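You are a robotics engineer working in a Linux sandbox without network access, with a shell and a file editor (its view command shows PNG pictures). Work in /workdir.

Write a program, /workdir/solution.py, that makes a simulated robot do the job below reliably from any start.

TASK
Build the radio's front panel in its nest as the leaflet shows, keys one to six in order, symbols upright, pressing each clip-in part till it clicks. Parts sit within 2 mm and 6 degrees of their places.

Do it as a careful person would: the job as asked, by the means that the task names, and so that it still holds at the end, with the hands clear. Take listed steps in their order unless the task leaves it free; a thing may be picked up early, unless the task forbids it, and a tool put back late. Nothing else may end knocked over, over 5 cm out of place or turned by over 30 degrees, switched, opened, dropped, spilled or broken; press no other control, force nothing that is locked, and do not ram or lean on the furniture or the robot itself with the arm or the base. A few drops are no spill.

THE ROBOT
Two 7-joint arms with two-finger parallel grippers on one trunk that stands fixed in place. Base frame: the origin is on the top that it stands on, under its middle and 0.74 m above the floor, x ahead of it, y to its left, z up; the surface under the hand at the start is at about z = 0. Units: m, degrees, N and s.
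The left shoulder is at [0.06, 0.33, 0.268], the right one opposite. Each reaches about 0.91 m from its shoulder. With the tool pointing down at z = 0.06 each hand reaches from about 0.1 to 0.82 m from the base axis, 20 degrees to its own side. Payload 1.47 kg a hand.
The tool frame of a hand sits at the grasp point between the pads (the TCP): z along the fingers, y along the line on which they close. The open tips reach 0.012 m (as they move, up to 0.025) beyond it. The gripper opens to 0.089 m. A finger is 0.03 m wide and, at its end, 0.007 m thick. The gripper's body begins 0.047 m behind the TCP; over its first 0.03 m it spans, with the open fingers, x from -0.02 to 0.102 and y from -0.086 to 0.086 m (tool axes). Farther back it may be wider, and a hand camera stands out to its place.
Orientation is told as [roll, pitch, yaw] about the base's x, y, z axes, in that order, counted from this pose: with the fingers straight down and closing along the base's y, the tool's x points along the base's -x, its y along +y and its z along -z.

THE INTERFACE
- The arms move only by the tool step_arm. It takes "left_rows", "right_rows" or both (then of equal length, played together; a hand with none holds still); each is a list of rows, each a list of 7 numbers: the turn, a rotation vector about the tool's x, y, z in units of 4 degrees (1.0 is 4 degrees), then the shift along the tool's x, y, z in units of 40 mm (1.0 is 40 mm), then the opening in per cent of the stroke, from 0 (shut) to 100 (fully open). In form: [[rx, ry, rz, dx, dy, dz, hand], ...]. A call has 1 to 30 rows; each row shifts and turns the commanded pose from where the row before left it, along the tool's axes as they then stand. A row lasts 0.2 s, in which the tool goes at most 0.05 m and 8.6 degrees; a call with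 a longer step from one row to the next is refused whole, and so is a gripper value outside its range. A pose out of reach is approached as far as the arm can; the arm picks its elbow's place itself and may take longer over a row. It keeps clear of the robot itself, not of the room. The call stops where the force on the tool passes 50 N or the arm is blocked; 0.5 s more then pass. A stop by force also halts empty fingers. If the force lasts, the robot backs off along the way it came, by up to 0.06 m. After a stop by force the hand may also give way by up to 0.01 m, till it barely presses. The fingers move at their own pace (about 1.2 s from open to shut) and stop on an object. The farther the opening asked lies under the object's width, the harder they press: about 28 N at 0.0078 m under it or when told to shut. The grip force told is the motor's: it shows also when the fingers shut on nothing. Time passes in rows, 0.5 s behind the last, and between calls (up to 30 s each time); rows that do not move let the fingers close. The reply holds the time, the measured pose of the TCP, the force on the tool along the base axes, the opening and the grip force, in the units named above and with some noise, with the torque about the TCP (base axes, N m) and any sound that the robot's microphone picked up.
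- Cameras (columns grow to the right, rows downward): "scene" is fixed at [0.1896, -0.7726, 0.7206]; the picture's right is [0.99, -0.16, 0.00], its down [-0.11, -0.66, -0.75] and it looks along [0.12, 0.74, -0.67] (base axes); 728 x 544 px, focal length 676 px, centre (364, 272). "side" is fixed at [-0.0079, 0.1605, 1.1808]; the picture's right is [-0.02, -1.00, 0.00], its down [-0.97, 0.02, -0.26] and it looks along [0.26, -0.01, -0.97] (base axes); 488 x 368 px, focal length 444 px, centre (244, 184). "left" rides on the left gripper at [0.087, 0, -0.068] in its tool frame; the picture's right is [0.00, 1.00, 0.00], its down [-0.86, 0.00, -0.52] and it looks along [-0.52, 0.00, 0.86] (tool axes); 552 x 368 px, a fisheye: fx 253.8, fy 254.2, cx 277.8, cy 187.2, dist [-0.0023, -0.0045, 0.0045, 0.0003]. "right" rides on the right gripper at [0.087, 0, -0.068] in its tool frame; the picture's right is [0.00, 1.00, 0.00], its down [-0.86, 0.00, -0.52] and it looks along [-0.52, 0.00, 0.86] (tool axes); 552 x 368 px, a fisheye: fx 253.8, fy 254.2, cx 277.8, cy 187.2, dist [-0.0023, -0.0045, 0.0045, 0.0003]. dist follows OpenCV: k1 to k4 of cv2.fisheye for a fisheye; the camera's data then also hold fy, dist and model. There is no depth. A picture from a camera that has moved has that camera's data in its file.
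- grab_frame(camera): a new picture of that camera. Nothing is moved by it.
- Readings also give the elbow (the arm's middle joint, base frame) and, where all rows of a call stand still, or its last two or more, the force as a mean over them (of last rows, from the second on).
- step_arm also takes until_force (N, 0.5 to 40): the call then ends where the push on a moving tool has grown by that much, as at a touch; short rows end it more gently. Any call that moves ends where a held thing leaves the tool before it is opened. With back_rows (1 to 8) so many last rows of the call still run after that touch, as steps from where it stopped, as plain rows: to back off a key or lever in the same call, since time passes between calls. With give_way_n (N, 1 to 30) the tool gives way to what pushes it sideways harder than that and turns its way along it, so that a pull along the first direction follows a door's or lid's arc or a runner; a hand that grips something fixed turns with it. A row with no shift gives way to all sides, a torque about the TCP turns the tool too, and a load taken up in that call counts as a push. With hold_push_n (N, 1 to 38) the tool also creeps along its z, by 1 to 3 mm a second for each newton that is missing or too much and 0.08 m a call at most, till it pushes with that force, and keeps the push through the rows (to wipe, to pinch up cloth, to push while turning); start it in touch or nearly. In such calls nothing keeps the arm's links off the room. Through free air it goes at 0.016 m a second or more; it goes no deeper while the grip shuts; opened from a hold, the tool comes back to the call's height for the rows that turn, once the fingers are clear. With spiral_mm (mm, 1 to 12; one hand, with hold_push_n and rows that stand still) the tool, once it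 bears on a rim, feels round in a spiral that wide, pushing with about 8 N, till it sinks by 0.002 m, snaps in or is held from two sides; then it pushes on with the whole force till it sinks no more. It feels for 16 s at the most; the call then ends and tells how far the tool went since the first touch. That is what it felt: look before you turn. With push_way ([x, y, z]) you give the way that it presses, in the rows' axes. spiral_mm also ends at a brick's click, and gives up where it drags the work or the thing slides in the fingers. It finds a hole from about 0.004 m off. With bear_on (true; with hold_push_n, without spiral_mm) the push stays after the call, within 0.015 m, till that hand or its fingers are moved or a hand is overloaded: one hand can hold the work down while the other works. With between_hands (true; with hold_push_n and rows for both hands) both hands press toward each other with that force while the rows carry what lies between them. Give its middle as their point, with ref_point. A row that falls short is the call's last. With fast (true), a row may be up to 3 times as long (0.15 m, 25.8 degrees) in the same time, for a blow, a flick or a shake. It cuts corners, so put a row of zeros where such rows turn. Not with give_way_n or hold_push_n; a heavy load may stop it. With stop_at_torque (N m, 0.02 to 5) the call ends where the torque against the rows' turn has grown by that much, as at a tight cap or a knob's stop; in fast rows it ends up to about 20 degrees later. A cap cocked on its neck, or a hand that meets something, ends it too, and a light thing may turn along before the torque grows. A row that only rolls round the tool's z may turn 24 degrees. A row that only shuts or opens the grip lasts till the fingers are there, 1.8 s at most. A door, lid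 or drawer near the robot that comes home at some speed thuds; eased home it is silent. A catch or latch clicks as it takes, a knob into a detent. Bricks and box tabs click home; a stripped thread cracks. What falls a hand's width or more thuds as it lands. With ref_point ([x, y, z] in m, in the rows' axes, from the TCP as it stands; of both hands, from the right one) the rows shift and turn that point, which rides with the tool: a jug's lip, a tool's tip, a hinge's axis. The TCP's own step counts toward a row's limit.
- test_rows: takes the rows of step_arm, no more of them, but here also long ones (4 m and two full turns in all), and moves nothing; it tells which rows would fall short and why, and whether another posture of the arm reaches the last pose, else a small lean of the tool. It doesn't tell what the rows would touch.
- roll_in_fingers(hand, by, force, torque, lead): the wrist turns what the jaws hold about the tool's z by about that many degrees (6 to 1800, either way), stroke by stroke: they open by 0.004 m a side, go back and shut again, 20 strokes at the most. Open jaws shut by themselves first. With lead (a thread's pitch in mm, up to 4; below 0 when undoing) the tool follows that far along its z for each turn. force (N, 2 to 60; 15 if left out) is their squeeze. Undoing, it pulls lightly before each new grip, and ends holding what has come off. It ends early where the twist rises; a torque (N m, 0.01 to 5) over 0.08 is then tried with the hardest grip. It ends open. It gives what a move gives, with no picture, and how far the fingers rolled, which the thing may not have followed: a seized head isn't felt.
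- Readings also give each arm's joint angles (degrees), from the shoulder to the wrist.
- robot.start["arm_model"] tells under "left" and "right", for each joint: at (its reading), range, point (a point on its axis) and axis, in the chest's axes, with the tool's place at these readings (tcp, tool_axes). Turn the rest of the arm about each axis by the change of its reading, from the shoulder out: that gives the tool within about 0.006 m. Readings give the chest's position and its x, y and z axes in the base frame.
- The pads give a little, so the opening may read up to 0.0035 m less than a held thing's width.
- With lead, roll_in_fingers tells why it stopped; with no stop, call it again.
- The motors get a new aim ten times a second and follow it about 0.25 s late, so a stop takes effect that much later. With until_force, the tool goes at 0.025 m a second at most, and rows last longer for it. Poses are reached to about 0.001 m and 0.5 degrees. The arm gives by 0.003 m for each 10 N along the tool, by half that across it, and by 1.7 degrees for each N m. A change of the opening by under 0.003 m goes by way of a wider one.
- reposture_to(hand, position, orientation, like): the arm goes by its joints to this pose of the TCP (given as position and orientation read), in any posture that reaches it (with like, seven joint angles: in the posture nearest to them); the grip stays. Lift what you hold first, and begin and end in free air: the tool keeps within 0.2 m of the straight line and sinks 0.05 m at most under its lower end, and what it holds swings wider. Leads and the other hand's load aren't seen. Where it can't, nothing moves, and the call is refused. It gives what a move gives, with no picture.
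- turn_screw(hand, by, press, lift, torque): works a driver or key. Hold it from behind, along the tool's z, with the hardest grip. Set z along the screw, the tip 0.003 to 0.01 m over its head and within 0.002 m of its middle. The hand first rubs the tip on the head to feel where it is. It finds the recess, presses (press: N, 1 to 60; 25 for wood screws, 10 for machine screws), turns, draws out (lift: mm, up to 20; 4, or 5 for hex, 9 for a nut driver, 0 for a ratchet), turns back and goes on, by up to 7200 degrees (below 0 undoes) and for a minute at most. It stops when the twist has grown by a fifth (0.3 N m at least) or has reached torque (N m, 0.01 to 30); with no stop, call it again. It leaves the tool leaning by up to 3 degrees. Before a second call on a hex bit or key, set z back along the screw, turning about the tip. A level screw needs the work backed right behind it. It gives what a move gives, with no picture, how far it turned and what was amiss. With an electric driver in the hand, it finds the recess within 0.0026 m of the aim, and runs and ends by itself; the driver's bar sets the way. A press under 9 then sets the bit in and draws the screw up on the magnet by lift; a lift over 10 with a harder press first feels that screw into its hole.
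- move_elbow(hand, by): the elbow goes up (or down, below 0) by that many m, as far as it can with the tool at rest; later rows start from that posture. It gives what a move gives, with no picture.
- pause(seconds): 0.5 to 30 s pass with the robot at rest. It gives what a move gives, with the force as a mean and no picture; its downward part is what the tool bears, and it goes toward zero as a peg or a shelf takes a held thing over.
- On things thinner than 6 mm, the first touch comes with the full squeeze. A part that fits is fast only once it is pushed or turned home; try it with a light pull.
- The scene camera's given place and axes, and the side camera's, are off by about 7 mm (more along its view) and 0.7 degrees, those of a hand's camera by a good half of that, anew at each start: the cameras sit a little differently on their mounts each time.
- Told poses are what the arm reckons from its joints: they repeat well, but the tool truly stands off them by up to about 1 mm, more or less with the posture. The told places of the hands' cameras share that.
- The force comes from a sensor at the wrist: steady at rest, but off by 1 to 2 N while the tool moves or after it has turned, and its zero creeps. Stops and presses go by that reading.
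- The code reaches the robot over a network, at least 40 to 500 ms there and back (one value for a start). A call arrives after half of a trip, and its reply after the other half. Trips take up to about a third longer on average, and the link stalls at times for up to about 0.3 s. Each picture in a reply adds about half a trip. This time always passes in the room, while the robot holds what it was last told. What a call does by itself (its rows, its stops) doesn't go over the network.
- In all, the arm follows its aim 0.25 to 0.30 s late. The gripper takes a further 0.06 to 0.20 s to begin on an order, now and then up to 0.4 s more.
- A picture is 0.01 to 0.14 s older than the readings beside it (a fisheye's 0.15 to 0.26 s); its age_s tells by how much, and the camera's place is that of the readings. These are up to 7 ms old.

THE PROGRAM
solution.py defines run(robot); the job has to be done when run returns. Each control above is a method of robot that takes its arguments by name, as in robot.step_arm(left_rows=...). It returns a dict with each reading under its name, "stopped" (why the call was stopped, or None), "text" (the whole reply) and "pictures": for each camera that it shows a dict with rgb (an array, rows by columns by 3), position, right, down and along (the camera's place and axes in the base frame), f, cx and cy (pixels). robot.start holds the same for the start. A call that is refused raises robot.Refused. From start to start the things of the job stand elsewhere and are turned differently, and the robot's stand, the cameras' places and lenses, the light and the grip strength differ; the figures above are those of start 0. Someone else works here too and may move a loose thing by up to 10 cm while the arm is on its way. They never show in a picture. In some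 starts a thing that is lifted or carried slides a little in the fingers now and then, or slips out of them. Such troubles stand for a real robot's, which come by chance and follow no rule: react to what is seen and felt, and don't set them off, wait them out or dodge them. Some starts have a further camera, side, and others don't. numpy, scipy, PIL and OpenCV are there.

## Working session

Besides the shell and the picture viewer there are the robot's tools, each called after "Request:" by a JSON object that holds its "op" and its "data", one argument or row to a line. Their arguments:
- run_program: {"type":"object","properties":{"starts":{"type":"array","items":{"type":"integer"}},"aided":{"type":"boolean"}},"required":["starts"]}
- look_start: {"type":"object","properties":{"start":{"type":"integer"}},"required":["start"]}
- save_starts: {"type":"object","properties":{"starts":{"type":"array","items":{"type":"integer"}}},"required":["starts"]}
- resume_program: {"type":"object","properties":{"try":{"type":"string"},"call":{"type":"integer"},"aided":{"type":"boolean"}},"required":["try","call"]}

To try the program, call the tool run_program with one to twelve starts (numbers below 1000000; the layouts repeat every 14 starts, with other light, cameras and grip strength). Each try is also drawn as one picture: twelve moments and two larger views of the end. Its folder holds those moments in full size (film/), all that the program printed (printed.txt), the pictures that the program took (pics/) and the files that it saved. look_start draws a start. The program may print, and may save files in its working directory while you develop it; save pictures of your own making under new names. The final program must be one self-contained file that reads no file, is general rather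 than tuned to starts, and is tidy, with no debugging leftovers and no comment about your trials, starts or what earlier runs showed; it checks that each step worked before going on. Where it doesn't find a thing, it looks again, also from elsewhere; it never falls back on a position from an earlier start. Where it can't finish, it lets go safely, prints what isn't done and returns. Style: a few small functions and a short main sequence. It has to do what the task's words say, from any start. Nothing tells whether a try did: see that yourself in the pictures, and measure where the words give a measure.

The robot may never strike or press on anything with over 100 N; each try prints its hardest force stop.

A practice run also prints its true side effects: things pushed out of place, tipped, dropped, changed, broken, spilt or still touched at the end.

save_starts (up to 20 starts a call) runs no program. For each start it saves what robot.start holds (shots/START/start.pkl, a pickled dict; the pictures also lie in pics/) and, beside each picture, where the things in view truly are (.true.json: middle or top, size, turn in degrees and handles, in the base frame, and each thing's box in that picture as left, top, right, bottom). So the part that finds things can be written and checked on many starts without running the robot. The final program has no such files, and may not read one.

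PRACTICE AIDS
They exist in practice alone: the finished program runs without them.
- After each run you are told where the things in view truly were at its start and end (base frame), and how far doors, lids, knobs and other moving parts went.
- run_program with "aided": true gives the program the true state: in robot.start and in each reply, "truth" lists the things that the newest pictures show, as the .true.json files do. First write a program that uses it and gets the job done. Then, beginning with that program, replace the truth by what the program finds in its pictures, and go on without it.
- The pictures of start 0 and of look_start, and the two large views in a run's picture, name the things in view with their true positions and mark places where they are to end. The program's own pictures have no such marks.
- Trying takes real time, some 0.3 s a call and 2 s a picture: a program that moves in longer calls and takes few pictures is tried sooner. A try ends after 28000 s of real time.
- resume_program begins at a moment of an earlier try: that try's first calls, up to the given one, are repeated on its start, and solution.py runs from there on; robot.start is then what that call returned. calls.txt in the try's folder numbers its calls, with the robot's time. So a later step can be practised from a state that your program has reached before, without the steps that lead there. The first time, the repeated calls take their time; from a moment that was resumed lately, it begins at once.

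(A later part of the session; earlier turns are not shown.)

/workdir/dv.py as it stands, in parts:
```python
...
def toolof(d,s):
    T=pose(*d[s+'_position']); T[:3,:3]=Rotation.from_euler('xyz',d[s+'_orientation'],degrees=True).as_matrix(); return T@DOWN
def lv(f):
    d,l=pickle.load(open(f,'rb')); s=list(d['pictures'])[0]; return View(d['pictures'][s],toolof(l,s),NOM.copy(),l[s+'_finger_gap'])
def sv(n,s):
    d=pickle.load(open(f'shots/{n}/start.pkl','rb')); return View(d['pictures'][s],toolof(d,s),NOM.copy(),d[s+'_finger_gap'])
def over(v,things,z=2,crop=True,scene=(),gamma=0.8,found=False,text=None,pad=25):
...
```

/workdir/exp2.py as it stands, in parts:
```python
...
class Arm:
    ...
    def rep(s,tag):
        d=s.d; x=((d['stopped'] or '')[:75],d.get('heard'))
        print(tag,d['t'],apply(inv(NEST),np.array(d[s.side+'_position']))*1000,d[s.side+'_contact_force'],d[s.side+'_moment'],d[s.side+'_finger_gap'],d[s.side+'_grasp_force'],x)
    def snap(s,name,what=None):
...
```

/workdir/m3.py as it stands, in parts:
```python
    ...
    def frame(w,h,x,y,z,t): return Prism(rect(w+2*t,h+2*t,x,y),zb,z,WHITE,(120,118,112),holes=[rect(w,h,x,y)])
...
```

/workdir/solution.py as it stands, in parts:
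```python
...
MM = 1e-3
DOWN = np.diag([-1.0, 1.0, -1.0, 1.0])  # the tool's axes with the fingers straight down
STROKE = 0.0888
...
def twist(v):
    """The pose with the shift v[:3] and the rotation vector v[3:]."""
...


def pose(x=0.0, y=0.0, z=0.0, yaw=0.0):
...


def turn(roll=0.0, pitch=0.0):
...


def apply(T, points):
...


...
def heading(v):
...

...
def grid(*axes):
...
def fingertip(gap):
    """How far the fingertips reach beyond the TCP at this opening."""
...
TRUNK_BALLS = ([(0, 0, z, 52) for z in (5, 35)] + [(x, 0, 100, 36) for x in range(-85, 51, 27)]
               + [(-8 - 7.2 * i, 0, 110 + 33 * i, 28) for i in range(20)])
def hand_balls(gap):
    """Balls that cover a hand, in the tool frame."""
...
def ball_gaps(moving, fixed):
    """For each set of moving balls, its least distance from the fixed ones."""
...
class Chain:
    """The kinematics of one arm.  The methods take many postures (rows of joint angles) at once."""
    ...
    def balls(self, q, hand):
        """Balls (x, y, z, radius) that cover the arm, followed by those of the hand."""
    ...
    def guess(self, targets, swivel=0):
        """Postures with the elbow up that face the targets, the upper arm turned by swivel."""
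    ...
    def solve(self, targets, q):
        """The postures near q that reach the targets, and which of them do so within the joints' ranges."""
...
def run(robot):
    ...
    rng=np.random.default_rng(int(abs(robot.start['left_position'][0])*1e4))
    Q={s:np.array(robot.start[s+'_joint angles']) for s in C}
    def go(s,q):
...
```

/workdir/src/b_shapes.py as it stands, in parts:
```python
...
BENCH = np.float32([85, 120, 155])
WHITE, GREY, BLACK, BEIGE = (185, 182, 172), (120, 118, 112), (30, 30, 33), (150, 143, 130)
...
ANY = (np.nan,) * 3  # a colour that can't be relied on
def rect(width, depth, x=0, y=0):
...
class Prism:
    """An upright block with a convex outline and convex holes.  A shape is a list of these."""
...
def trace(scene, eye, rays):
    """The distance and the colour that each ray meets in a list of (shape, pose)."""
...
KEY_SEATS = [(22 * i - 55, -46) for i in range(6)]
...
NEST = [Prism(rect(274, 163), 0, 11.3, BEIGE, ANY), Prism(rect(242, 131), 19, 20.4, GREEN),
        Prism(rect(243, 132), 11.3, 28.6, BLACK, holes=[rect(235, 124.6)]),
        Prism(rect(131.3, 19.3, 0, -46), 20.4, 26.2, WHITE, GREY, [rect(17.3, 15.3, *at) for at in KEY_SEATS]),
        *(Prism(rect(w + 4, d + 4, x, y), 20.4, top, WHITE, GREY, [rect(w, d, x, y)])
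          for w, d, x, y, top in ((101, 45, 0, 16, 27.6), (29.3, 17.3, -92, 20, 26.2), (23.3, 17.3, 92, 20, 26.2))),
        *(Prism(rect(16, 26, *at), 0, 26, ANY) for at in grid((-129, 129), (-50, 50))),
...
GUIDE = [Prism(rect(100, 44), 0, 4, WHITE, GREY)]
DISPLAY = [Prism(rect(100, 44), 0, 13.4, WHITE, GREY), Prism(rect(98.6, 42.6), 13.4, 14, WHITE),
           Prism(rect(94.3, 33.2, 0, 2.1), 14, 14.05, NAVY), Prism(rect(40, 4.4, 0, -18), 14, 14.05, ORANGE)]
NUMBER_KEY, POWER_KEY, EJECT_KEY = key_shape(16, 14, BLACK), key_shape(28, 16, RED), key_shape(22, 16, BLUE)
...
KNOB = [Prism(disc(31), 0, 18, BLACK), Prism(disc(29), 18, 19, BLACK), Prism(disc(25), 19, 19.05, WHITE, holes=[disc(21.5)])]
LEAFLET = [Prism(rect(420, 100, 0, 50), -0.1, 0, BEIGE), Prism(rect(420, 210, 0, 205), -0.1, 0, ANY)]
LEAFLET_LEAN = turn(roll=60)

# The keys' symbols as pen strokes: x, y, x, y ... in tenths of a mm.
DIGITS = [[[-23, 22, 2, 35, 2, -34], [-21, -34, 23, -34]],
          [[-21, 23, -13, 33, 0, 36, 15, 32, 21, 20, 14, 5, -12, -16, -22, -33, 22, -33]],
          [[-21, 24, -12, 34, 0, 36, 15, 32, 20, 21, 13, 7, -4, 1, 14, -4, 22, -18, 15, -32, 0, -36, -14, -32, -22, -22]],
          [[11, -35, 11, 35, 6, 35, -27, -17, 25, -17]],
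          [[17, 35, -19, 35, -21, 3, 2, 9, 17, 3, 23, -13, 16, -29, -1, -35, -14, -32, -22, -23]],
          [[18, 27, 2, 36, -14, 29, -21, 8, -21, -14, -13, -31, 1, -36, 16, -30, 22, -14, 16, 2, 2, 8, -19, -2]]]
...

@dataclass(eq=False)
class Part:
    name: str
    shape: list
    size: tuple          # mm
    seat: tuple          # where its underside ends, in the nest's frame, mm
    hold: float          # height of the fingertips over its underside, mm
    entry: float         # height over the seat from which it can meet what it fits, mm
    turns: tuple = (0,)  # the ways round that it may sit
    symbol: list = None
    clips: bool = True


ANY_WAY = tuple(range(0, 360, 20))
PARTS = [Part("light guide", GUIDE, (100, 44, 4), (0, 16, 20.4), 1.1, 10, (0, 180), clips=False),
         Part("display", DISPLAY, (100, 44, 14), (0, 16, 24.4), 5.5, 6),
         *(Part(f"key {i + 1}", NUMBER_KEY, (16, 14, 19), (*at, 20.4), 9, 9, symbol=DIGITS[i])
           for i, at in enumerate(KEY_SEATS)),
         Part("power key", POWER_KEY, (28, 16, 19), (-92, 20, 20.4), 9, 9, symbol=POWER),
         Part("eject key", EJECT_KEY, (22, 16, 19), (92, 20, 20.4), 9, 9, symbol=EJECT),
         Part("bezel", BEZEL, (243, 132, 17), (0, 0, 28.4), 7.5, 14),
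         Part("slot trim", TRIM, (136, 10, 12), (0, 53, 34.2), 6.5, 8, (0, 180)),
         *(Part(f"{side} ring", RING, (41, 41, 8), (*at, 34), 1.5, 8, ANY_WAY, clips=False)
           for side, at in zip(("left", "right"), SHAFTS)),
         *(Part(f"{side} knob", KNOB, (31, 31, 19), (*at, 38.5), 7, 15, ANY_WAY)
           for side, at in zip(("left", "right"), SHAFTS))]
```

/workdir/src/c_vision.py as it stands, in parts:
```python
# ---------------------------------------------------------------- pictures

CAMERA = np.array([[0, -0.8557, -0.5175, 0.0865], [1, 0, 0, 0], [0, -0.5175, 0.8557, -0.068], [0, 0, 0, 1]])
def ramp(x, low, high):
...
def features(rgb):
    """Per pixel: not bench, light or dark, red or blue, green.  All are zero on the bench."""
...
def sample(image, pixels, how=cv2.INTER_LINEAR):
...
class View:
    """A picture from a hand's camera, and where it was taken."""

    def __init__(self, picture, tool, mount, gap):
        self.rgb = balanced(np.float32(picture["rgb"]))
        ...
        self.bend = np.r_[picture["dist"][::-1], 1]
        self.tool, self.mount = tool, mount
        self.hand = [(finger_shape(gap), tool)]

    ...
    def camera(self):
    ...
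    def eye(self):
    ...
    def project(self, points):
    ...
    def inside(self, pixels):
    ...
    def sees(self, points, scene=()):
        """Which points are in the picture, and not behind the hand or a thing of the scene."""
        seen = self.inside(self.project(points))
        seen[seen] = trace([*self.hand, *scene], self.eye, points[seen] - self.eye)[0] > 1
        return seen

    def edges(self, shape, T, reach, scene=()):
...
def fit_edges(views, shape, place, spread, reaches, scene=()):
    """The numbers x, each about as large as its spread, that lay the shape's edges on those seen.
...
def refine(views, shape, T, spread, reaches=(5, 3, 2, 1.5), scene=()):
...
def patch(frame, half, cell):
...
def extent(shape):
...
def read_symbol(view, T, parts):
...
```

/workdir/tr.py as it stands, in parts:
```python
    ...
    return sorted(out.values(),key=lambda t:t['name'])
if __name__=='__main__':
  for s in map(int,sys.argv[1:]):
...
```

```bash
cd /workdir && python3 - <<'E'
s=open('src/c_vision.py').read()
s=s.replace("def __init__(self, picture, tool, mount, gap):","def __init__(self, picture, tool, mount, gap, body):")
s=s.replace("self.tool, self.mount = tool, mount\n","self.tool, self.mount, self.body = tool, mount, body\n")
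s=s.replace('''        """Which points are in the picture, and not behind the hand or a thing of the scene."""
        seen = self.inside(self.project(points))
        seen[seen] = trace([*self.hand, *scene], self.eye, points[seen] - self.eye)[0] > 1
        return seen
''','''        """Which points are in the picture, and not behind the robot or a thing of the scene."""
        seen = self.inside(self.project(points))
        rays = points[seen] - self.eye
        free, lengths = trace([*self.hand, *scene], self.eye, rays)[0] > 1, np.sum(rays ** 2, 1)
        for centre, radius in zip(self.body[:, :3] - self.eye, self.body[:, 3]):
            nearest = np.clip(rays @ centre / lengths, 0, 1)
            free &= nearest * (nearest * lengths - 2 * rays @ centre) + centre @ centre > radius ** 2
        seen[seen] = free
        return seen
''')
open('src/c_vision.py','w').write(s)
s=open('dv.py').read()
s=s.replace("l[s+'_finger_gap'])","l[s+'_finger_gap'],np.zeros((0,4)))").replace("d[s+'_finger_gap'])","d[s+'_finger_gap'],np.zeros((0,4)))")
open('dv.py','w').write(s)
E
cat > src/f_cell.py <<'E'
# ---------------------------------------------------------------- the workplace

CARRY = 0.072  # height of a carried part's underside
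# Boxes that the arms keep out of, as two corners in the nest's frame.
FURNITURE = [((-2, -2, -1), (2, 2, 0)), ((-2, 0.43, -1), (2, 2, 2)), ((-2, -2, -1), (-0.82, 2, 2)),
             ((-2, -2, -1), (-0.58, -0.12, 2)), ((0.62, -2, -1), (2, 2, 0.15)),
             ((-0.138, -0.083, -1), (0.138, 0.083, 0.012)), ((-0.138, -0.067, -1), (0.138, 0.067, 0.029))]
OVER_PARTS = [((-2, -2, -1), (2, 2, 0.035)), ((-0.145, -0.085, -1), (0.145, 0.085, 0.065))]
LEAFLET_BOX = ((-0.22, -0.02, -0.16), (0.22, 0.325, 0.008))
ANY_LEAFLET = ((-0.45, -0.02, -0.25), (0.45, 0.33, 0))


class Map:
    """The bench top, pieced together from the best picture of each place."""

    CELL = 0.003

    def __init__(self, nest):
        self.points = patch(nest @ pose(y=0.05, z=0.01), 0.594, self.CELL)[69:-69]
        self.features = np.zeros((*self.points.shape[:2], 4), np.float32)
        self.quality = np.zeros(self.points.shape[:2])
        self.views = np.full(self.points.shape[:2], None)

    def distance(self, place):
        return norm(self.points[..., :2] - place[:2], axis=-1)

    def add(self, view, scene):
        offset = view.eye - self.points
        quality = offset[..., 2] ** 3 / norm(offset, axis=-1) ** 4
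        better = quality > np.maximum(0.8 * self.quality, 0.55)
        better[better] = view.sees(self.points[better], scene)
        self.features[better] = sample(view.features, view.project(self.points))[better]
        self.quality[better], self.views[better] = quality[better], view

    def forget(self, place, radius):
        near = self.distance(place) < radius
        self.features[near], self.quality[near] = 0, 0

    def hints(self, shape, poses):
        """Places that look somewhat like the shape, each with the view that shows it."""
        square = patch(pose(z=0.01), extent(shape) + 4 * self.CELL, self.CELL)
        scores = np.max([likeness(self.features, self.quality > 0.1, shape, T, square, np.array([0, 0, 9.0]))
                         for T in poses], 0) * (self.quality > 0.1)
        for _ in range(10):
            best = np.unravel_index(scores.argmax(), scores.shape)
            if scores[best] > 0.4:
                yield self.points[best], self.views[best]
            scores[self.distance(self.points[best]) < extent(shape) + 0.012] = 0

    def blank(self, near):
        """The place most worth a look, because little around it has been seen, or None."""
        unseen = np.float32(self.quality == 0)
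        worth = cv2.GaussianBlur(unseen, (0, 0), 30, borderType=cv2.BORDER_CONSTANT) * cv2.erode(unseen, np.ones((5, 5)))
        best = np.unravel_index((worth / (0.15 + self.distance(near))).argmax(), worth.shape)
        self.quality[(self.distance(self.points[best]) < 0.05) & (self.quality == 0)] = 0.01
        return self.points[best] if worth[best] > 0 else None


class Cell:
    """The robot at its bench, and what it knows of it."""

    def __init__(self, robot):
        self.robot, self.state, self.sounds = robot, robot.start, ""
        self.arms = [Arm(self, side) for side in ("left", "right")]
        self.stand = np.vstack([np.array(TRUNK_BALLS) * MM, *(arm.chain.column for arm in self.arms)])
        self.random = np.random.default_rng(0)
        self.nest, self.map, self.scene, self.solids, self.airspace = None, None, [], [], []

    def call(self, control, **arguments):
        """Work one of the robot's controls.  Tells why it was stopped, if it was."""
        self.state = getattr(self.robot, control)(**arguments)
        self.sounds += str(self.state.get("heard") or "")
        return self.state["stopped"]

    def furnish(self, nest, leaflet=None):
        """Set out what stands on the bench.  A leaflet that has not been seen may be anywhere behind the nest."""
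        self.nest, self.map = nest, Map(nest)
        self.scene = [(NEST_OUTLINE, nest)]
        self.solids = [(nest, *box) for box in FURNITURE]
        if leaflet is None:
            self.solids.append((nest @ pose(y=0.15) @ LEAFLET_LEAN, *ANY_LEAFLET))
        else:
            self.solids.append((leaflet, *LEAFLET_BOX))
            self.scene.append((LEAFLET_OUTLINE, leaflet))
        self.airspace = self.solids + [(nest, *box) for box in OVER_PARTS]
        above = trace(self.scene, np.array([0, 0, 50.0]), self.map.points.reshape(-1, 3) - [0, 0, 50])[0]
        self.map.quality.flat[above < 1] = 0.01

    def reach(self, tools, costs, opening, arms, drop=0.0):
        """Ways to bring a hand down onto one of the tool poses, the cheapest first: (arm, index, postures)."""
        ways, hand = [], hand_balls(opening)
        for arm, swivel in itertools.product(arms, (0, -30, 30)):
            above, reached = arm.chain.solve(pose(z=drop) @ tools, arm.chain.guess(tools, swivel))
            there, lowered = arm.chain.solve(tools, above)
            high, low = arm.chain.balls(above, hand), arm.chain.balls(there, hand)
            spare_high, spare_low = arm.clearance(high, self.airspace), arm.clearance(low, self.solids)
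            cost = (costs + seconds(arm.joints, above) + abs(swivel) / 15 + self.random.uniform(0, 0.5, len(tools))
                    + 3 * ramp(np.minimum(spare_high[:, 0], spare_low[:, 0]), 0.025, 0)
                    + 2 * ramp(spare_low[:, -1], 0.015, 0) + 3 * ramp(there[:, 3], 60, 30)
                    + 3 * (ball_gaps(low, arm.other.balls()).min(1) < 0.03))
            free = reached & lowered & (spare_high.min(1) > 0) & (spare_low.min(1) > 0)
            ways += [(cost[i], arm, i, np.array([above[i], there[i]])) for i in np.flatnonzero(free)]
        return [way[1:] for way in sorted(ways, key=lambda way: way[0])]

    def approach(self, ways, tools):
        """Take the first of the ways that proves to be open.  Gives its arm and index."""
        for arm, index, postures in itertools.islice(ways, 6):
            try:
                arm.go(postures, tools[index])
                return arm, index
            except Stuck:
                continue
        raise Stuck("no hand can get there")

    def look(self, target, distance, toward=(0, 0, 1), arms=None):
        """Take a picture of a point from about this distance and direction, and add it to the map."""
        choices = grid(range(0, 360, 20), (0, 16, 32, -16), (1, 1.3, 1.8))
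        sight = np.array([-0.276, 0, 0.961])  # from the camera past the fingers, in the tool frame
        tools = np.array([pose(*target, yaw) @ turn(pitch=pitch) @ DOWN @ pose(*-CAMERA[:3, 3] - far * distance * sight)
                          for yaw, pitch, far in choices])
        astray = np.degrees(np.arccos(np.clip(-tools[:, :3, :3] @ sight @ toward / norm(toward), -1, 1)))
        costs = (astray / 10) ** 2 + abs(choices[:, 1]) / 16 + 10 * (choices[:, 2] - 1)
        arms = arms or self.arms
        arm, _ = self.approach(self.reach(tools, costs, max(arm.gap for arm in arms), arms), tools)
        view = arm.picture()
        self.map.add(view, self.scene)
        return view


E
cat > src/g_find.py <<'E'
# ---------------------------------------------------------------- finding things

ON_BENCH, FREE = (3, 3, 0, 0, 0, 8), (3, 3, 4, 6, 6, 6)  # how a found pose may still be off: mm and degrees


def spot_nest(view):
    """The nest's pose, found by its green board, and how well it fits the picture."""
    green = cv2.morphologyEx(np.uint8(view.features[..., 3] > 0.5), cv2.MORPH_CLOSE, np.ones((7, 7)))
    _, _, stats, centres = cv2.connectedComponentsWithStats(green)
    fits = [(None, 0)]
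    for i in 1 + np.argsort(-stats[1:, cv2.CC_STAT_AREA])[:2]:
        ray = view.camera[:3, :3] @ view.rays(centres[i])
        if ray[2] < -0.3 and stats[i, cv2.CC_STAT_AREA] > 500:
            middle = view.eye + ray * (0.022 - view.eye[2]) / ray[2]
            fits.append(match(view, NEST, [pose(yaw=yaw) for yaw in range(0, 360, 6)], middle, 0.08, 0.004))
    return max(fits, key=lambda fit: fit[1])


def find_nest(cell):
    """Look for the nest from where the hands are, then from higher up and with the cameras turned."""
    for yaw in (0, -40, 80, 40, -160):
        for arm in cell.arms if yaw else ():
            arm.slide(pose(-0.02, 0, 0.03) @ arm.tool @ pose(yaw=yaw), until_force=8)
        views = [arm.picture() for arm in cell.arms]
        (nest, score), view = max(zip(map(spot_nest, views), views), key=lambda fit: fit[0][1])
        if score > 0.79:
            return max((refine([view], NEST, nest @ pose(yaw=yaw), (10, 10, 0, 0, 0, 5), (6, 4, 3, 2))
                        for yaw in (0, 180)), key=lambda fit: fit[1])[0]
    raise Stuck("the nest is not to be seen")


def find_leaflet(cell):
    for x in (0, -0.15, 0.15):
        foot = apply(cell.nest, (x, 0.22, 0))
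        view = cell.look(foot, 0.4, cell.nest[:3, :3] @ (0, -0.55, 1))
        poses = [pose(yaw=heading(cell.nest[:3, 0]) + yaw) @ LEAFLET_LEAN for yaw in range(-15, 16, 3)]
        leaflet, score = match(view, LEAFLET, poses, foot, 0.2, 0.005)
        leaflet, score = match(view, LEAFLET, poses, leaflet[:3, 3], 0.05, 0.004)
        leaflet, share = refine([view], LEAFLET, leaflet, (10, 4, 7, 0, 2, 1.2), (6, 4, 3, 2))
        note("leaflet", inv(cell.nest) @ leaflet, score, share)
        if score > 0.65:
            return leaflet
    return None


def calibrate(cell, arm):
    """Find, from four sides, both where the nest is for this arm and how its camera sits on the hand."""
    def nest(x):
        return cell.nest @ twist([x[0], x[1], 0, 0, 0, x[2]])

    views = []
    for distance in (0.19, 0.24):
        views += [cell.look(apply(cell.nest, (0.06 * x, 0, 0.025)), distance, cell.nest[:3, :3] @ (x, y, 5), [arm])
                  for x, y in ((1, 1), (-1, 1), (-1, -1), (1, -1))]
        x, share = fit_edges(views, NEST, lambda x: [inv(view.camera @ twist(x[3:])) @ nest(x) for view in views],
                             np.array([0.01, 0.01, 0.05, 0.004, 0.004, 0.004, 0.009, 0.009, 0.009]), (10, 6, 3, 2, 1.5))
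        note("calibrate " + arm.side, nest(x), x[3:] * 1000, share)
        if share > 0.6:
            arm.nest, arm.mount = nest(x), arm.mount @ twist(x[3:])
            for view in views:
                view.mount = arm.mount
            return
    raise Stuck("the nest does not look as it should")


def examine(cell, view, part, at):
    """How sure it is, from 0 to 1, that the view shows the part near this place, and its pose there."""
    size = extent(part.shape)
    T, score = match(view, part.shape, part.poses, at, 0.012 + 0.15 * size, np.clip(size / 25, 0.001, 0.004), cell.scene)
    T, share = max((refine([view], part.shape, T @ pose(yaw=yaw), ON_BENCH, scene=cell.scene) for yaw in (0, 180)),
                   key=lambda fit: fit[1])
    if part.symbol:
        guesses = read_symbol(view, T, [key for key in PARTS if key.shape is part.shape])
        mine = next(guess for guess in guesses if guess[1] is part)
        rival = next(guess for guess in guesses if guess is not mine)
        note("   symbol", score, share, mine[0], rival[0], rival[1].name)
        score, T = min(score, mine[0]) + 2 * min(mine[0] - rival[0], 0) - 0.15 * (mine[0] < rival[0] + 0.02), mine[2]
    return score, T, share


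def find(cell, part, near):
    """The part's pose, and the close view that shows it."""
    visited = np.full((1, 3), 9.0)
    for _ in range(30):
        guesses = [(examine(cell, view, part, at)[:2]) for at, view in cell.map.hints(part.shape, part.poses[::2])
                   if norm(visited[:, :2] - at[:2], axis=1).min() > 0.015]
        score, T = max(guesses, key=lambda guess: guess[0], default=(0, None))
        note(" guesses", [(round(float(s), 2), *np.round(T[:2, 3], 3).tolist()) for s, T in guesses])
        blank = cell.map.blank(near) if score < (0.3 if part.symbol else 0.65) else None
        if blank is not None:
            cell.look(blank, 0.33)
        elif guesses:
            at = apply(T, (0, 0, part.size[2] / 2 * MM))
            visited = np.vstack([visited, at])
            cell.map.forget(at, extent(part.shape) + 0.01)
            view = cell.look(at, 0.125 + 0.6 * extent(part.shape))
            score, T, share = examine(cell, view, part, at)
            note(" close", T, score, share, part=part)
            if score > 0.72:
                return T, view
        else:
            break
    cell.map.forget(near, 9)
    raise Stuck("it is not to be seen")


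E
cat > src/h_job.py <<'E'
# ---------------------------------------------------------------- the job

SLACK = 0.01  # the fingers open this much wider than a part


def grasps(part):
    """Poses of the tool in the part's frame that hold it across its depth, and how awkward each is."""
    choices = grid(ANY_WAY if part.turns == ANY_WAY else (0, 180), (0, -15, 15, -30, 30))
    tools = []
    for yaw, pitch in choices:
        lean = np.sin(np.radians(pitch))
        tips = pose(part.shift * MM, 0, (part.hold + 15 * abs(lean) * (1 - abs(lean))) * MM, yaw) @ turn(pitch=pitch)
        tools.append(tips @ pose(-0.015 * lean, 0, fingertip(part.width)) @ DOWN)
    return np.array(tools), abs(choices[:, 1]) / 3


def seatings(cell, arm, part, grasp):
    """The ways to bring the part, so held, to its seat, and the tool's poses when it is home."""
    homes = np.array([arm.nest @ pose(*np.multiply(part.seat, MM), yaw) @ grasp for yaw in part.turns])
    drop = CARRY - (part.seat[2] + part.entry) * MM
    return cell.reach(pose(z=part.entry * MM) @ homes, 0, part.width, [arm], drop), homes


def clutter(view, part, T, tools):
    """For each pose of the tool, how much of the room for its fingers is taken by other things."""
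    feet = grid((-0.016, -0.008, 0, 0.008, 0.016), np.outer((-1, 1), part.width / 2 + np.array([0.006, 0.012, 0.018])).flat, [0.022])
    points = np.array([apply(tool, feet) for tool in tools])
    return np.mean(sample(view.features[..., 0], view.project(points)) * view.sees(points, [(part.shape, T)]), 1)


def pick(cell, part, T, view):
    """Take the part from the bench.  Gives the arm that holds it and the tool's pose in the part's frame."""
    holds, costs = grasps(part)
    ways = cell.reach(T @ holds, costs + 20 * clutter(view, part, T, T @ holds), part.width + SLACK, cell.arms, CARRY - T[2, 3])
    ways = (way for way in ways if seatings(cell, way[0], part, holds[way[1]])[0])
    arm, index = cell.approach(ways, pose(z=CARRY - T[2, 3]) @ T @ holds)
    arm.grip(part.width + SLACK)
    view = arm.picture()
    now, share = refine([view], part.shape, T, ON_BENCH, scene=cell.scene)
    note(" hover", now, share, arm.side, index, part=part)
    if share < 0.5 or norm(now[:3, 3] - T[:3, 3]) > 0.004:
        cell.map.forget(T[:3, 3], 0.12 + extent(part.shape))
        cell.map.add(view, cell.scene)
        raise Stuck("it has been moved")
    cell.map.forget(T[:3, 3], 0.012 + extent(part.shape))
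    target = now @ holds[index]
    arm.slide(pose(z=0.025) @ target)
    arm.slide(target, 0.003, until_force=5)
    if arm.tool[2, 3] > target[2, 3] + 0.002:
        arm.slide(pose(z=CARRY) @ target)
        raise Stuck("the fingers met something")
    arm.grip(part.squeeze)
    grasp = inv(now) @ arm.tool
    arm.rise(CARRY - T[2, 3], pace=0.015)
    spots = grid(*(np.linspace(5 - side / 2, side / 2 - 5, side // 30 + 2) for side in part.size[:2]), [10]) * MM
    arm.load = np.c_[apply(inv(grasp), spots), np.full(len(spots), 0.01)]
    return arm, grasp, now


def check_hold(arm, part):
    if arm.gap < max(part.width - 0.004, part.squeeze + 0.0007):
        arm.load = []
        arm.cell.map.forget(arm.tool[:3, 3], 9)
        raise Stuck("it is not in the fingers")


def let_go(arm, part, rest):
    """Ease the push on a part that is down, open the fingers a little and draw them away upward."""
    push = arm.reading("contact_force")[2] - rest
    arm.rise(0.00027 * max(push - 1, 0))
    arm.grip(part.width + 0.0036)
    arm.load = []
    arm.rise(CARRY + 0.028 - arm.tool[2, 3], pace=0.012)


def lower(arm, part, home):
    """Bring the part down to its seat and, if it clips in, press till it clicks.  Tells whether it is home."""
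    cell, entry = arm.cell, pose(z=part.entry * MM) @ home
    arm.slide(pose(z=0.004) @ entry, 0.012)
    arm.slide(entry)
    note(" entry", inv(home) @ arm.tool, part=part)
    cell.sounds = ""
    arm.rise(-part.entry * MM - 0.006, pace=0.001, until_force=9 if part.clips else 3)
    note(" down", inv(home) @ arm.tool, part=part)
    if not part.clips:
        return arm.tool[2, 3] < home[2, 3] + (part.fall + 1.5) * MM
    for _ in range(2):
        if "snap" not in cell.sounds and arm.tool[2, 3] < home[2, 3] + 0.004:
            arm.rise(-0.008, pace=0.001, until_force=6)
            note(" more", inv(home) @ arm.tool, part=part)
    if "snap" not in cell.sounds:
        arm.rise(0.004)
        arm.step(np.zeros((10, 6)), spiral_mm=3, hold_push_n=22)
        note(" spiral", inv(home) @ arm.tool, part=part)
    return "snap" in cell.sounds


def put_down(cell, arm, part, grasp, T):
    tools = np.array([T @ grasp])
    cell.approach(cell.reach(tools, 0, part.width, [arm], CARRY), pose(z=CARRY) @ tools)
    rest = arm.reading("contact_force")[2]
    arm.slide(pose(z=0.015) @ tools[0])
    arm.rise(-0.02, pace=0.0015, until_force=3)
    let_go(arm, part, rest)


def fit(cell, part):
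    """One attempt to find a part, take it and seat it."""
    T, view = find(cell, part, cell.nest[:3, 3])
    arm, grasp, T = pick(cell, part, T, view)
    check_hold(arm, part)
    ways, homes = seatings(cell, arm, part, grasp)
    _, index = cell.approach(ways, pose(z=CARRY - part.seat[2] * MM) @ homes)
    view = arm.picture()
    check_hold(arm, part)
    held, share = refine([view], part.shape, view.tool @ inv(grasp), (2, 0.5, 0, 0, 3, 1))
    note(" held", grasp @ inv(view.tool) @ held, share, part=part)
    rest = arm.reading("contact_force")[2]
    if not lower(arm, part, homes[index]):
        arm.rise(CARRY - part.seat[2] * MM)
        put_down(cell, arm, part, grasp, T)
        raise Stuck("it does not go into its seat")
    let_go(arm, part, rest)


def run(robot):
    cell = Cell(robot)
    nest = find_nest(cell)
    for arm in cell.arms:
        arm.grip(0.03)
    cell.furnish(nest)
    cell.furnish(nest, find_leaflet(cell))
    for arm in cell.arms:
        calibrate(cell, arm)
    for part in PARTS:
        for _ in range(3):
            try:
                note("== " + part.name)
                fit(cell, part)
                break
            except Stuck as trouble:
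                print(f"{part.name}: {trouble}")
E
python3 - <<'E'
s=open('/workdir/src/b_shapes.py').read()
s=s.replace('''LEAFLET = [Prism(rect(420, 100, 0, 50), -0.1, 0, BEIGE), Prism(rect(420, 210, 0, 205), -0.1, 0, ANY)]
LEAFLET_LEAN = turn(roll=60)
''','''LEAFLET = [Prism(rect(420, 100, 0, 50), -0.1, 0, BEIGE), Prism(rect(420, 60, 0, 130), -0.1, 0, ANY)]
LEAFLET_LEAN = turn(roll=60)
LEAFLET_OUTLINE = [Prism(rect(426, 312, 0, 152), -1, 0, ANY), Prism(rect(426, 150, 0, 90), -165, 0, ANY)]
NEST_OUTLINE = [Prism(rect(276, 165), 0, 12, ANY), Prism(rect(275, 133), 12, 30, ANY)]
''')
i=s.index('@dataclass')
s=s[:i]+'''@dataclass(eq=False)
class Part:
    name: str
    shape: list
    size: tuple          # mm
    seat: tuple          # where its underside ends, in the nest's frame, mm
    hold: float          # height of the fingertips over its underside, mm
    entry: float         # height over the seat from which it can meet what it fits, mm
    turns: tuple = (0,)  # the ways round that it may sit
    symbol: list = None
    clips: bool = True
    shift: float = 0     # of the fingers along its x, to keep off its neighbour, mm
    fall: float = 0      # how far over its seat the fingers have to let it go, mm
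    squeeze: float = 0   # the opening to ask for while holding it, m

    @property
    def width(self):
        return self.size[1] * MM

    @property
    def poses(self):
        """The ways it may lie on the bench, or on its rest."""
        heights = (0, 0.01) if self.shape is GUIDE else (0,)
        return [pose(z=z, yaw=yaw) for z in heights for yaw in range(0, 360 // len(self.turns), 9)]


ANY_WAY = tuple(range(0, 360, 20))
PARTS = [Part("light guide", GUIDE, (100, 44, 4), (0, 16, 20.4), 1.1, 10, (0, 180), clips=False, fall=6.5, squeeze=0.042),
         Part("display", DISPLAY, (100, 44, 14), (0, 16, 24.4), 5.5, 6),
         *(Part(f"key {i + 1}", NUMBER_KEY, (16, 14, 19), (*at, 20.4), 9, 9, symbol=DIGITS[i], shift=2.5)
           for i, at in enumerate(KEY_SEATS)),
'''+s[s.index('         Part("power key"'):]
open('/workdir/src/b_shapes.py','w').write(s)
E
cat > src/z_dev.py <<'E'


# ---- dev wrapper (not part of the final program)
import pickle as _pk, time as _time, traceback as _tb
np.set_printoptions(suppress=True, precision=2, linewidth=220)
_DEV = dict(log=[], n=0, truth=[], t=0, cell=None, out=None, t0=_time.time())
_NAMES = {"light guide": "guide", "display": "display", "power key": "power", "eject key": "eject", "bezel": "bezel", "slot trim": "trim",
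          "left ring": "ring", "right ring": "ring", "left knob": "fascia knob", "right knob": "fascia knob",
          **{f"key {i + 1}": w for i, w in enumerate("one two three four five six".split())}}


def _fmt(x):
    if isinstance(x, np.ndarray) and x.shape == (4, 4):
        return "<%.1f %.1f %.1f | %.1f %.1f %.1f>" % (*x[:3, 3] * 1000, *Rotation.from_matrix(x[:3, :3]).as_euler("xyz", degrees=True))
    if isinstance(x, (float, np.floating)):
        return "%.3f" % x
    return str(x)


def _w(s):
    if _DEV["out"] is None:
        _DEV["out"] = open("notes.txt", "w")
    _DEV["out"].write(s + "\n"); _DEV["out"].flush()


def note(tag, *a, part=None):
    s = f"{_DEV['t']:.0f}s #{_DEV['n']} {tag} " + " ".join(map(_fmt, a))
    if part is not None:
        s += "".join(f"  TRUE {np.array(t['centre']) * 1000} {t['yaw']} {t['tilt']}" for t in _DEV["truth"] if _NAMES[part.name] in t["name"])
    _w(s)


class _Spy:
    def __init__(s, robot):
        s.r, s.start, s.Refused = robot, robot.start, robot.Refused
        s.last = robot.start

    def __getattr__(s, name):
        def f(**k):
            _DEV["n"] += 1
            try:
                d = getattr(s.r, name)(**k)
            except s.r.Refused as e:
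                _DEV["n"] -= 1
                note("REFUSED", name, str(e)[:100], k.get("hand"), np.array(k.get("like", 0)), s.last["left_joint angles"], s.last["right_joint angles"]); raise
            _DEV["t"] = d.get("t", _DEV["t"]); _DEV["truth"] = d.get("truth", _DEV["truth"])
            if name == "grab_frame":
                p = dict(d["pictures"][k["camera"]]); p["rgb"] = cv2.imencode(".png", p["rgb"])[1]
                _pk.dump((k["camera"], p, {a: b for a, b in s.last.items() if a not in ("pictures", "text")}, d.get("truth")), open("v%04d.pkl" % _DEV["n"], "wb"))
            else:
                s.last = d
                side = k.get("hand") or ("left" if "left_rows" in k else "right" if "right_rows" in k else None)
                if side:
                    _w(f"      . #{_DEV['n']} {d['t']} {name[:4]} {side[0]} {np.array(d[side + '_position']) * 1000} {d[side + '_orientation']} F{d[side + '_contact_force']} g{d[side + '_finger_gap'] * 1000:.1f}/{d[side + '_grasp_force']} {(d['stopped'] or '')[:110]} {d.get('heard') or ''}")
            _DEV["log"].append((_DEV["n"], name, k, {a: b for a, b in d.items() if a not in ("pictures", "text")}))
            return d
        return f


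_run = run
_cell_init = Cell.__init__
def _ci(self, robot):
    _DEV["cell"] = self; _cell_init(self, robot)
Cell.__init__ = _ci


def run(robot):
    try:
        globals().get("dev_main", _run)(_Spy(robot))
    except Exception:
        _w(_tb.format_exc()); print(_tb.format_exc()[-900:])
    c = _DEV["cell"]
    _pk.dump(dict(log=_DEV["log"], start={a: b for a, b in robot.start.items() if a != "pictures"},
                  cal={a.side: (a.mount, getattr(a, "nest", None)) for a in c.arms}, scene=[T for _, T in c.scene]), open("log.pkl", "wb"))
    print("dev: robot time", _DEV["t"], "real", round(_time.time() - _DEV["t0"]), "cpu", round(_time.process_time()))
E
cat > mk.sh <<'E'
#!/bin/sh
cd /workdir; cat src/[a-h]_*.py src/z_dev.py "$@" > solution.py
E
chmod +x mk.sh
cat > mock.py <<'E'
"kinematic mock robot rendering my own shapes; catches plain bugs"
import sys,glob,pickle,os,time
for _f in sorted(glob.glob('/workdir/src/[a-z]_*.py')): exec(compile(open(_f).read(),_f,'exec'))
from tr import truth
class Mock:
    class Refused(Exception): pass
    def __init__(s,n):
        s.start=pickle.load(open(f'/workdir/shots/{n}/start.pkl','rb')); s.d={k:v for k,v in s.start.items() if k!='pictures'}
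        s.ch={k:Chain(s.start,k) for k in('left','right')}; s.T={k:s.ch[k].poses(np.array(s.d[k+'_joint angles']))[0] for k in s.ch}
        s.N=pose(0.295,-0.17,0,-45) if n%14 in(1,6,8,13) else pose(0.287,0.17,0,-90)
        s.fixed=[(NEST,s.N),([Prism(rect(420,305,0,152.5),-0.1,0,WHITE)],s.N@pose(0.03,0.265)@LEAFLET_LEAN)]; s.things=[]; s.held=None
        for t in truth(n):
            p=next(p for p in PARTS if _NAMES[p.name] in t['name']); sh=list(p.shape)
            if p.symbol:
                for st in p.symbol:
                    st=np.reshape(st,(-1,2))/10
                    for a,b in zip(st,st[1:]):
                        u=(b-a)/norm(b-a)*.7; v=u[::-1]*[-1,1]; sh.append(Prism(np.array([a-u/2-v,b+u/2-v,b+u/2+v,a-u/2+v]),19,19.05,WHITE))
            s.things.append([sh,pose(*t['centre'][:2],0.01 if p.shape is GUIDE else 0,t['yaw']),p])
    def rep(s,k,**x):
        s.d=dict(s.d); T=s.T[k]; s.d[k+'_position']=T[:3,3].tolist(); s.d[k+'_orientation']=np.round(Rotation.from_matrix((T@DOWN)[:3,:3]).as_euler('xyz',degrees=True),1).tolist(); s.d.update(stopped=None,heard=None); s.d.update(x)
        if s.held and s.held[0]==k: s.held[1][1]=T@s.held[2]
        return s.d
    def pause(s,seconds): s.d['t']+=seconds; return s.rep('left')
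    def reposture_to(s,hand,position,orientation,like):
        T=twist([*position,*Rotation.from_euler('xyz',orientation,degrees=True).as_rotvec()])@DOWN; q,ok=s.ch[hand].solve(T[None],np.array(like)); s.T[hand]=T
        s.d['t']=round(s.d['t']+1+abs(q[0]-s.d[hand+'_joint angles']).max()/45,1); return s.rep(hand,**{hand+'_joint angles':q[0].tolist()})
    def step_arm(s,left_rows=None,right_rows=None,**o):
        k='left' if left_rows else 'right'; x={}
        for r in left_rows or right_rows:
            assert norm(r[3:6])*.04<=.05 and norm(r[:3])*4<=8.6,r
            s.T[k]=s.T[k]@twist([*np.multiply(r[3:6],.04),*np.radians(np.multiply(r[:3],4))]); s.rep(k); s.d['t']=round(s.d['t']+.2,1)
            if s.held and 'until_force' in o:
                p=s.held[1][2]; L=inv(s.N)@s.held[1][1]
                if L[2,3]<((p.seat[2]+p.fall)*MM if abs(L[0,3])<.12 and abs(L[1,3])<.07 else 0): x=dict(stopped='force',heard='snap'); break
        g=r[6]/100*STROKE
        if s.held and s.held[0]==k and g>s.held[1][2].width: s.held=None
        for t in s.things:
            if not s.held and g<t[2].width and norm(apply(s.T[k],(0,0,.025))-t[1][:3,3])<.016: s.held=(k,t,inv(s.T[k])@t[1])
        x[k+'_finger_gap']=s.held[1][2].width if s.held and s.held[0]==k else g
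        x[k+'_joint angles']=s.ch[k].solve(s.T[k][None],np.array(s.d[k+'_joint angles']))[0][0].tolist()
        return s.rep(k,**x)
    def grab_frame(s,camera):
        p=dict(s.start['pictures'][camera]); v=View.__new__(View); v.focal=np.array([p['f'],p['fy']]); v.centre=np.array([p['cx'],p['cy']])-.4; v.bend=np.r_[p['dist'][::-1],1]; v.tool=s.T[camera]; v.mount=CAMERA
        px=np.stack(np.meshgrid(np.arange(552),np.arange(368)),-1).reshape(-1,2); R=v.rays(px)@v.camera[:3,:3].T; col=np.tile(BENCH,(len(R),1)); dep=np.full(len(R),np.inf)
        for sh,T in s.fixed+[t[:2] for t in s.things]:
            c=T[:3,3]-v.eye; m=np.flatnonzero(norm(np.cross(R,c),axis=1)<extent(sh)); d,cc=trace([(sh,T)],v.eye,R[m]); b=d<dep[m]; dep[m[b]]=d[b]; col[m[b]]=np.nan_to_num(cc[b],nan=110)
        p['rgb']=np.uint8(cv2.GaussianBlur(col.reshape(368,552,3),(0,0),0.6)); return dict(pictures={camera:p})
if __name__=='__main__':
    m=Mock(int(sys.argv[1])); os.makedirs('/tmp/mock'+sys.argv[1],exist_ok=True); os.chdir('/tmp/mock'+sys.argv[1]); run(m)
E
timeout 560 python3 mock.py 0; grep -v "      \.\|symbol" /tmp/mock0/notes.txt | cut -c1-200 | head -70
```

```text
3s #9 leaflet <30.3 265.7 -0.4 | 60.0 0.1 0.1> 0.963 0.993
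17s #21 calibrate left <287.0 170.0 0.0 | 0.0 0.0 -90.0> [-0.02 -0.07  0.03 -0.01  0.04 -0.25] 0.987
26s #33 calibrate right <287.0 170.1 0.0 | 0.0 0.0 -90.0> [-0.07  0.11  0.1   0.72  0.33  1.06] 0.984
26s #33 == light guide 
26s #33  guesses [(0.68, 0.407, 0.136), (0.57, 0.134, 0.454), (0.6, 0.326, 0.487), (0.59, 0.19, 0.316), (0.93, 0.39, -0.192), (0.54, 0.425, 0.487), (0.76, 0.559, 0.257), (0.5, 0.151, 0.38), (0.56, 0.3
28s #36  close <390.0 -192.0 10.0 | 0.0 0.0 71.9> 0.994 0.985
32s #40  hover <390.2 -191.4 10.0 | 0.0 0.0 72.0> 0.976 right 5
38s #47  held <-0.5 0.0 -0.0 | -0.0 -0.4 0.0> 0.784
39s #49  entry <0.0 -0.0 -10.0 | 0.0 0.0 0.0>
40s #50  down <0.0 -0.0 -6.2 | 0.0 0.0 0.0>
42s #53 == display 
42s #53  guesses [(0.93, 0.408, 0.137), (0.69, 0.327, 0.487), (0.64, 0.426, 0.472), (0.68, 0.391, 0.095), (0.39, 0.13, 0.453), (0.34, 0.188, 0.071), (0.36, 0.396, -0.387), (0.54, 0.274, 0.487), (0.62,
45s #57  close <408.0 137.0 0.0 | 0.0 0.0 67.9> 0.933 0.993
48s #61  hover <408.1 137.3 0.0 | 0.0 0.0 67.9> 0.939 right 5
57s #68  held <-0.4 0.1 0.0 | -0.0 -0.3 0.1> 0.885
58s #70  entry <-0.0 0.0 -6.0 | 0.0 0.0 0.0>
59s #71  down <-0.0 0.0 0.5 | 0.0 0.0 0.0>
60s #74 == key 1 
60s #74  guesses [(-0.53, 0.434, 0.044), (-0.69, 0.199, 0.013), (0.89, 0.149, -0.005), (0.12, 0.205, -0.154), (-0.47, 0.244, -0.079), (-0.02, 0.445, 0.472), (-0.1, 0.286, 0.482), (-0.1, 0.393, -0.364)
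62s #77  close <106.8 -47.3 0.0 | 0.0 0.0 0.0> -0.150 0.000
62s #77  guesses [(-0.53, 0.434, 0.044), (-0.69, 0.199, 0.013), (0.12, 0.205, -0.154), (-0.47, 0.244, -0.079), (-0.02, 0.445, 0.472), (-0.1, 0.286, 0.482), (-0.1, 0.393, -0.364), (-0.15, 0.338, 0.503)
66s #81  close <313.7 -1.3 0.0 | 0.0 0.0 180.0> 0.000 0.000
66s #81  guesses [(-0.69, 0.199, 0.013), (-0.59, 0.292, -0.116), (0.12, 0.205, -0.154), (-0.47, 0.244, -0.079), (-0.65, 0.434, 0.044), (-0.02, 0.445, 0.472), (-0.1, 0.286, 0.482), (-0.1, 0.393, -0.364
71s #85  guesses [(-0.69, 0.199, 0.013), (-0.59, 0.292, -0.116), (0.12, 0.205, -0.154), (-0.47, 0.244, -0.079), (-0.65, 0.434, 0.044), (-0.13, 0.327, 0.591), (-0.02, 0.445, 0.472), (-0.1, 0.393, -0.36
73s #88  guesses [(-0.33, 0.205, -0.155), (-0.06, 0.291, -0.116), (-0.69, 0.199, 0.013), (-0.47, 0.244, -0.079), (-0.65, 0.434, 0.044), (-0.13, 0.327, 0.591), (-0.02, 0.445, 0.472), (-0.1, 0.393, -0.3
76s #91  guesses [(-0.33, 0.205, -0.155), (-0.06, 0.291, -0.116), (-0.69, 0.199, 0.013), (0.17, 0.421, 0.592), (-0.47, 0.244, -0.079), (-0.65, 0.434, 0.044), (-0.13, 0.327, 0.591), (-0.15, 0.383, 0.54
82s #95  guesses [(-0.33, 0.205, -0.155), (-0.06, 0.291, -0.116), (-0.69, 0.199, 0.013), (0.17, 0.421, 0.592), (-0.47, 0.244, -0.079), (-0.65, 0.434, 0.044), (-0.13, 0.327, 0.591), (-0.15, 0.383, 0.54
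86s #98  guesses [(-0.33, 0.205, -0.155), (-0.06, 0.291, -0.116), (-0.69, 0.199, 0.013), (0.17, 0.421, 0.592), (-0.47, 0.244, -0.079), (-0.65, 0.434, 0.044), (-0.13, 0.327, 0.591), (-0.15, 0.383, 0.54
93s #102  guesses [(-0.33, 0.205, -0.155), (-0.06, 0.291, -0.116), (-0.69, 0.199, 0.013), (0.17, 0.421, 0.592), (-0.47, 0.244, -0.079), (-0.65, 0.434, 0.044), (-0.13, 0.327, 0.591), (-0.15, 0.383, 0.5
97s #105  guesses [(-0.33, 0.205, -0.155), (-0.06, 0.291, -0.116), (-0.69, 0.199, 0.013), (0.17, 0.421, 0.592), (-0.47, 0.244, -0.079), (-0.65, 0.434, 0.044), (-0.13, 0.327, 0.591), (-0.15, 0.383, 0.5
100s #108  guesses [(-0.33, 0.205, -0.155), (-0.06, 0.291, -0.116), (-0.69, 0.199, 0.013), (-0.47, 0.244, -0.079), (-0.65, 0.434, 0.044), (-0.07, 0.397, 0.591), (-0.04, 0.438, 0.591), (0.01, 0.332, 0.
103s #111  guesses [(-0.33, 0.205, -0.155), (-0.06, 0.291, -0.116), (-0.69, 0.199, 0.013), (-0.11, 0.244, -0.077), (-0.65, 0.434, 0.044), (-0.07, 0.397, 0.591), (-0.04, 0.438, 0.591), (0.01, 0.332, 0.
107s #114  guesses [(-0.33, 0.205, -0.155), (-0.06, 0.291, -0.116), (-0.69, 0.199, 0.013), (-0.65, 0.434, 0.044), (-0.07, 0.397, 0.591), (-0.04, 0.438, 0.591), (-0.14, 0.243, -0.077), (0.01, 0.332, 0.
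111s #117  guesses [(-0.33, 0.205, -0.155), (-0.06, 0.291, -0.116), (-0.69, 0.199, 0.013), (-0.65, 0.434, 0.044), (-0.07, 0.397, 0.591), (-0.04, 0.438, 0.591), (-0.14, 0.243, -0.077), (0.01, 0.332, 0.
116s #120  guesses [(-0.33, 0.205, -0.155), (-0.06, 0.291, -0.116), (-0.69, 0.199, 0.013), (-0.65, 0.434, 0.044), (-0.07, 0.397, 0.591), (-0.04, 0.438, 0.591), (-0.14, 0.243, -0.077), (0.01, 0.332, 0.
121s #123  guesses [(-0.33, 0.205, -0.155), (-0.06, 0.291, -0.116), (-0.69, 0.199, 0.013), (-0.65, 0.434, 0.044), (-0.07, 0.397, 0.591), (-0.04, 0.438, 0.591), (-0.14, 0.243, -0.077), (0.01, 0.332, 0.
124s #126  guesses [(-0.33, 0.205, -0.155), (-0.57, 0.435, 0.044), (-0.69, 0.199, 0.013), (-0.06, 0.291, -0.116), (-0.38, 0.244, -0.077), (-0.07, 0.397, 0.591), (-0.04, 0.438, 0.591), (0.01, 0.332, 0.
128s #130  guesses [(-0.33, 0.205, -0.155), (-0.57, 0.435, 0.044), (-0.69, 0.199, 0.013), (-0.06, 0.291, -0.116), (-0.38, 0.244, -0.077), (-0.07, 0.397, 0.591), (-0.04, 0.438, 0.591), (0.01, 0.332, 0.
132s #133  guesses [(-0.33, 0.205, -0.155), (-0.57, 0.435, 0.044), (-0.69, 0.199, 0.013), (-0.06, 0.291, -0.116), (-0.38, 0.244, -0.077), (-0.07, 0.397, 0.591), (-0.04, 0.438, 0.591), (0.01, 0.332, 0.
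137s #137  guesses [(-0.33, 0.205, -0.155), (-0.57, 0.435, 0.044), (-0.69, 0.199, 0.013), (-0.06, 0.291, -0.116), (-0.38, 0.244, -0.077), (-0.07, 0.397, 0.591), (-0.04, 0.438, 0.591), (0.01, 0.332, 0.
143s #142  guesses [(-0.33, 0.205, -0.155), (-0.57, 0.435, 0.044), (-0.69, 0.199, 0.013), (-0.06, 0.291, -0.116), (-0.38, 0.244, -0.077), (-0.07, 0.397, 0.591), (-0.04, 0.438, 0.591), (0.01, 0.332, 0.
147s #145  guesses [(-0.33, 0.205, -0.155), (-0.57, 0.435, 0.044), (-0.69, 0.199, 0.013), (-0.06, 0.291, -0.116), (-0.38, 0.244, -0.077), (-0.07, 0.397, 0.591), (-0.04, 0.438, 0.591), (0.01, 0.332, 0.
150s #148  guesses [(-0.33, 0.205, -0.155), (-0.57, 0.435, 0.044), (-0.69, 0.199, 0.013), (-0.06, 0.291, -0.116), (-0.38, 0.244, -0.077), (-0.07, 0.397, 0.591), (-0.04, 0.438, 0.591), (0.01, 0.332, 0.
153s #151  close <321.2 592.6 0.0 | 0.0 0.0 -91.3> -0.125 0.143
153s #151  guesses [(-0.33, 0.205, -0.155), (-0.57, 0.435, 0.044), (-0.69, 0.199, 0.013), (-0.06, 0.291, -0.116), (-0.38, 0.244, -0.077), (-0.04, 0.438, 0.591), (0.37, 0.384, 0.595), (0.35, 0.353, 0.5
155s #154  close <377.7 590.6 0.0 | 0.0 0.0 -18.0> 0.110 0.085
155s #154  guesses [(-0.33, 0.205, -0.155), (-0.57, 0.435, 0.044), (-0.69, 0.199, 0.013), (-0.06, 0.291, -0.116), (-0.38, 0.244, -0.077), (-0.08, 0.418, 0.594), (-0.19, 0.51, 0.588), (-0.07, 0.513, 0.
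160s #158  close <290.5 -113.6 0.0 | 0.0 0.0 108.9> -0.903 0.958
160s #158  guesses [(-0.57, 0.435, 0.044), (-0.69, 0.199, 0.013), (-0.63, 0.244, -0.077), (-0.67, 0.205, -0.155), (-0.08, 0.418, 0.594), (-0.19, 0.51, 0.588), (-0.07, 0.513, 0.476)]
164s #162  close <510.1 471.9 0.0 | 0.0 0.0 179.7> -0.116 0.366
164s #162  guesses [(-0.57, 0.435, 0.044), (-0.69, 0.199, 0.013), (-0.63, 0.244, -0.077), (-0.67, 0.205, -0.155), (-0.08, 0.418, 0.594), (-0.1, 0.509, 0.58)]
166s #165  close <429.1 588.3 0.0 | 0.0 0.0 -0.5> 0.340 0.324
166s #165  guesses [(-0.57, 0.435, 0.044), (-0.69, 0.199, 0.013), (-0.63, 0.244, -0.077), (-0.67, 0.205, -0.155), (-0.02, 0.334, 0.588)]
168s #168  close <321.4 589.9 0.0 | 0.0 0.0 -89.5> -0.127 0.169
168s #168  guesses [(-0.57, 0.435, 0.044), (-0.69, 0.199, 0.013), (-0.63, 0.244, -0.077), (-0.67, 0.205, -0.155), (0.02, 0.395, -0.362)]
171s #171  close <408.1 -368.3 0.0 | 0.0 0.0 99.3> 0.228 0.239
171s #171  guesses [(-0.57, 0.435, 0.044), (-0.69, 0.199, 0.013), (-0.63, 0.244, -0.077), (-0.67, 0.205, -0.155), (-0.11, 0.284, 0.589)]
173s #174  close <284.8 590.0 0.0 | 0.0 0.0 -89.8> -0.125 0.352
173s #174 == key 1 
173s #174  guesses []
176s #177  guesses [(-0.21, 0.201, 0.009), (0.79, 0.149, -0.005), (0.3, 0.243, -0.078), (-0.55, 0.434, 0.045), (-0.02, 0.291, -0.114), (0.59, 0.205, -0.155), (-0.1, 0.164, 0.077), (0.38, 0.397, 0.546)
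180s #180  close <149.0 -5.0 0.0 | 0.0 0.0 -45.9> 0.925 0.958
185s #184  hover <149.1 -5.0 0.0 | 0.0 0.0 -47.5> 0.958 right 5
191s #191  held <-0.1 -0.0 0.0 | -0.0 0.6 -0.0> 0.864
192s #193  entry <0.0 0.0 -9.0 | 0.0 0.0 -0.0>
194s #194  down <0.0 0.0 0.4 | 0.0 0.0 -0.0>
195s #197 == key 2 
195s #197  guesses [(-0.5, 0.202, 0.01), (0.83, 0.434, 0.045), (0.19, 0.291, -0.114), (-0.12, 0.165, 0.076), (0.41, 0.204, -0.154), (0.06, 0.396, 0.546), (-0.13, 0.244, -0.078), (0.02, 0.285, 0.554), 
198s #201  close <434.1 45.0 0.0 | 0.0 0.0 -74.5> 0.927 0.958
201s #205  hover <433.9 44.9 0.0 | 0.0 0.0 -72.9> 0.930 right 5
```

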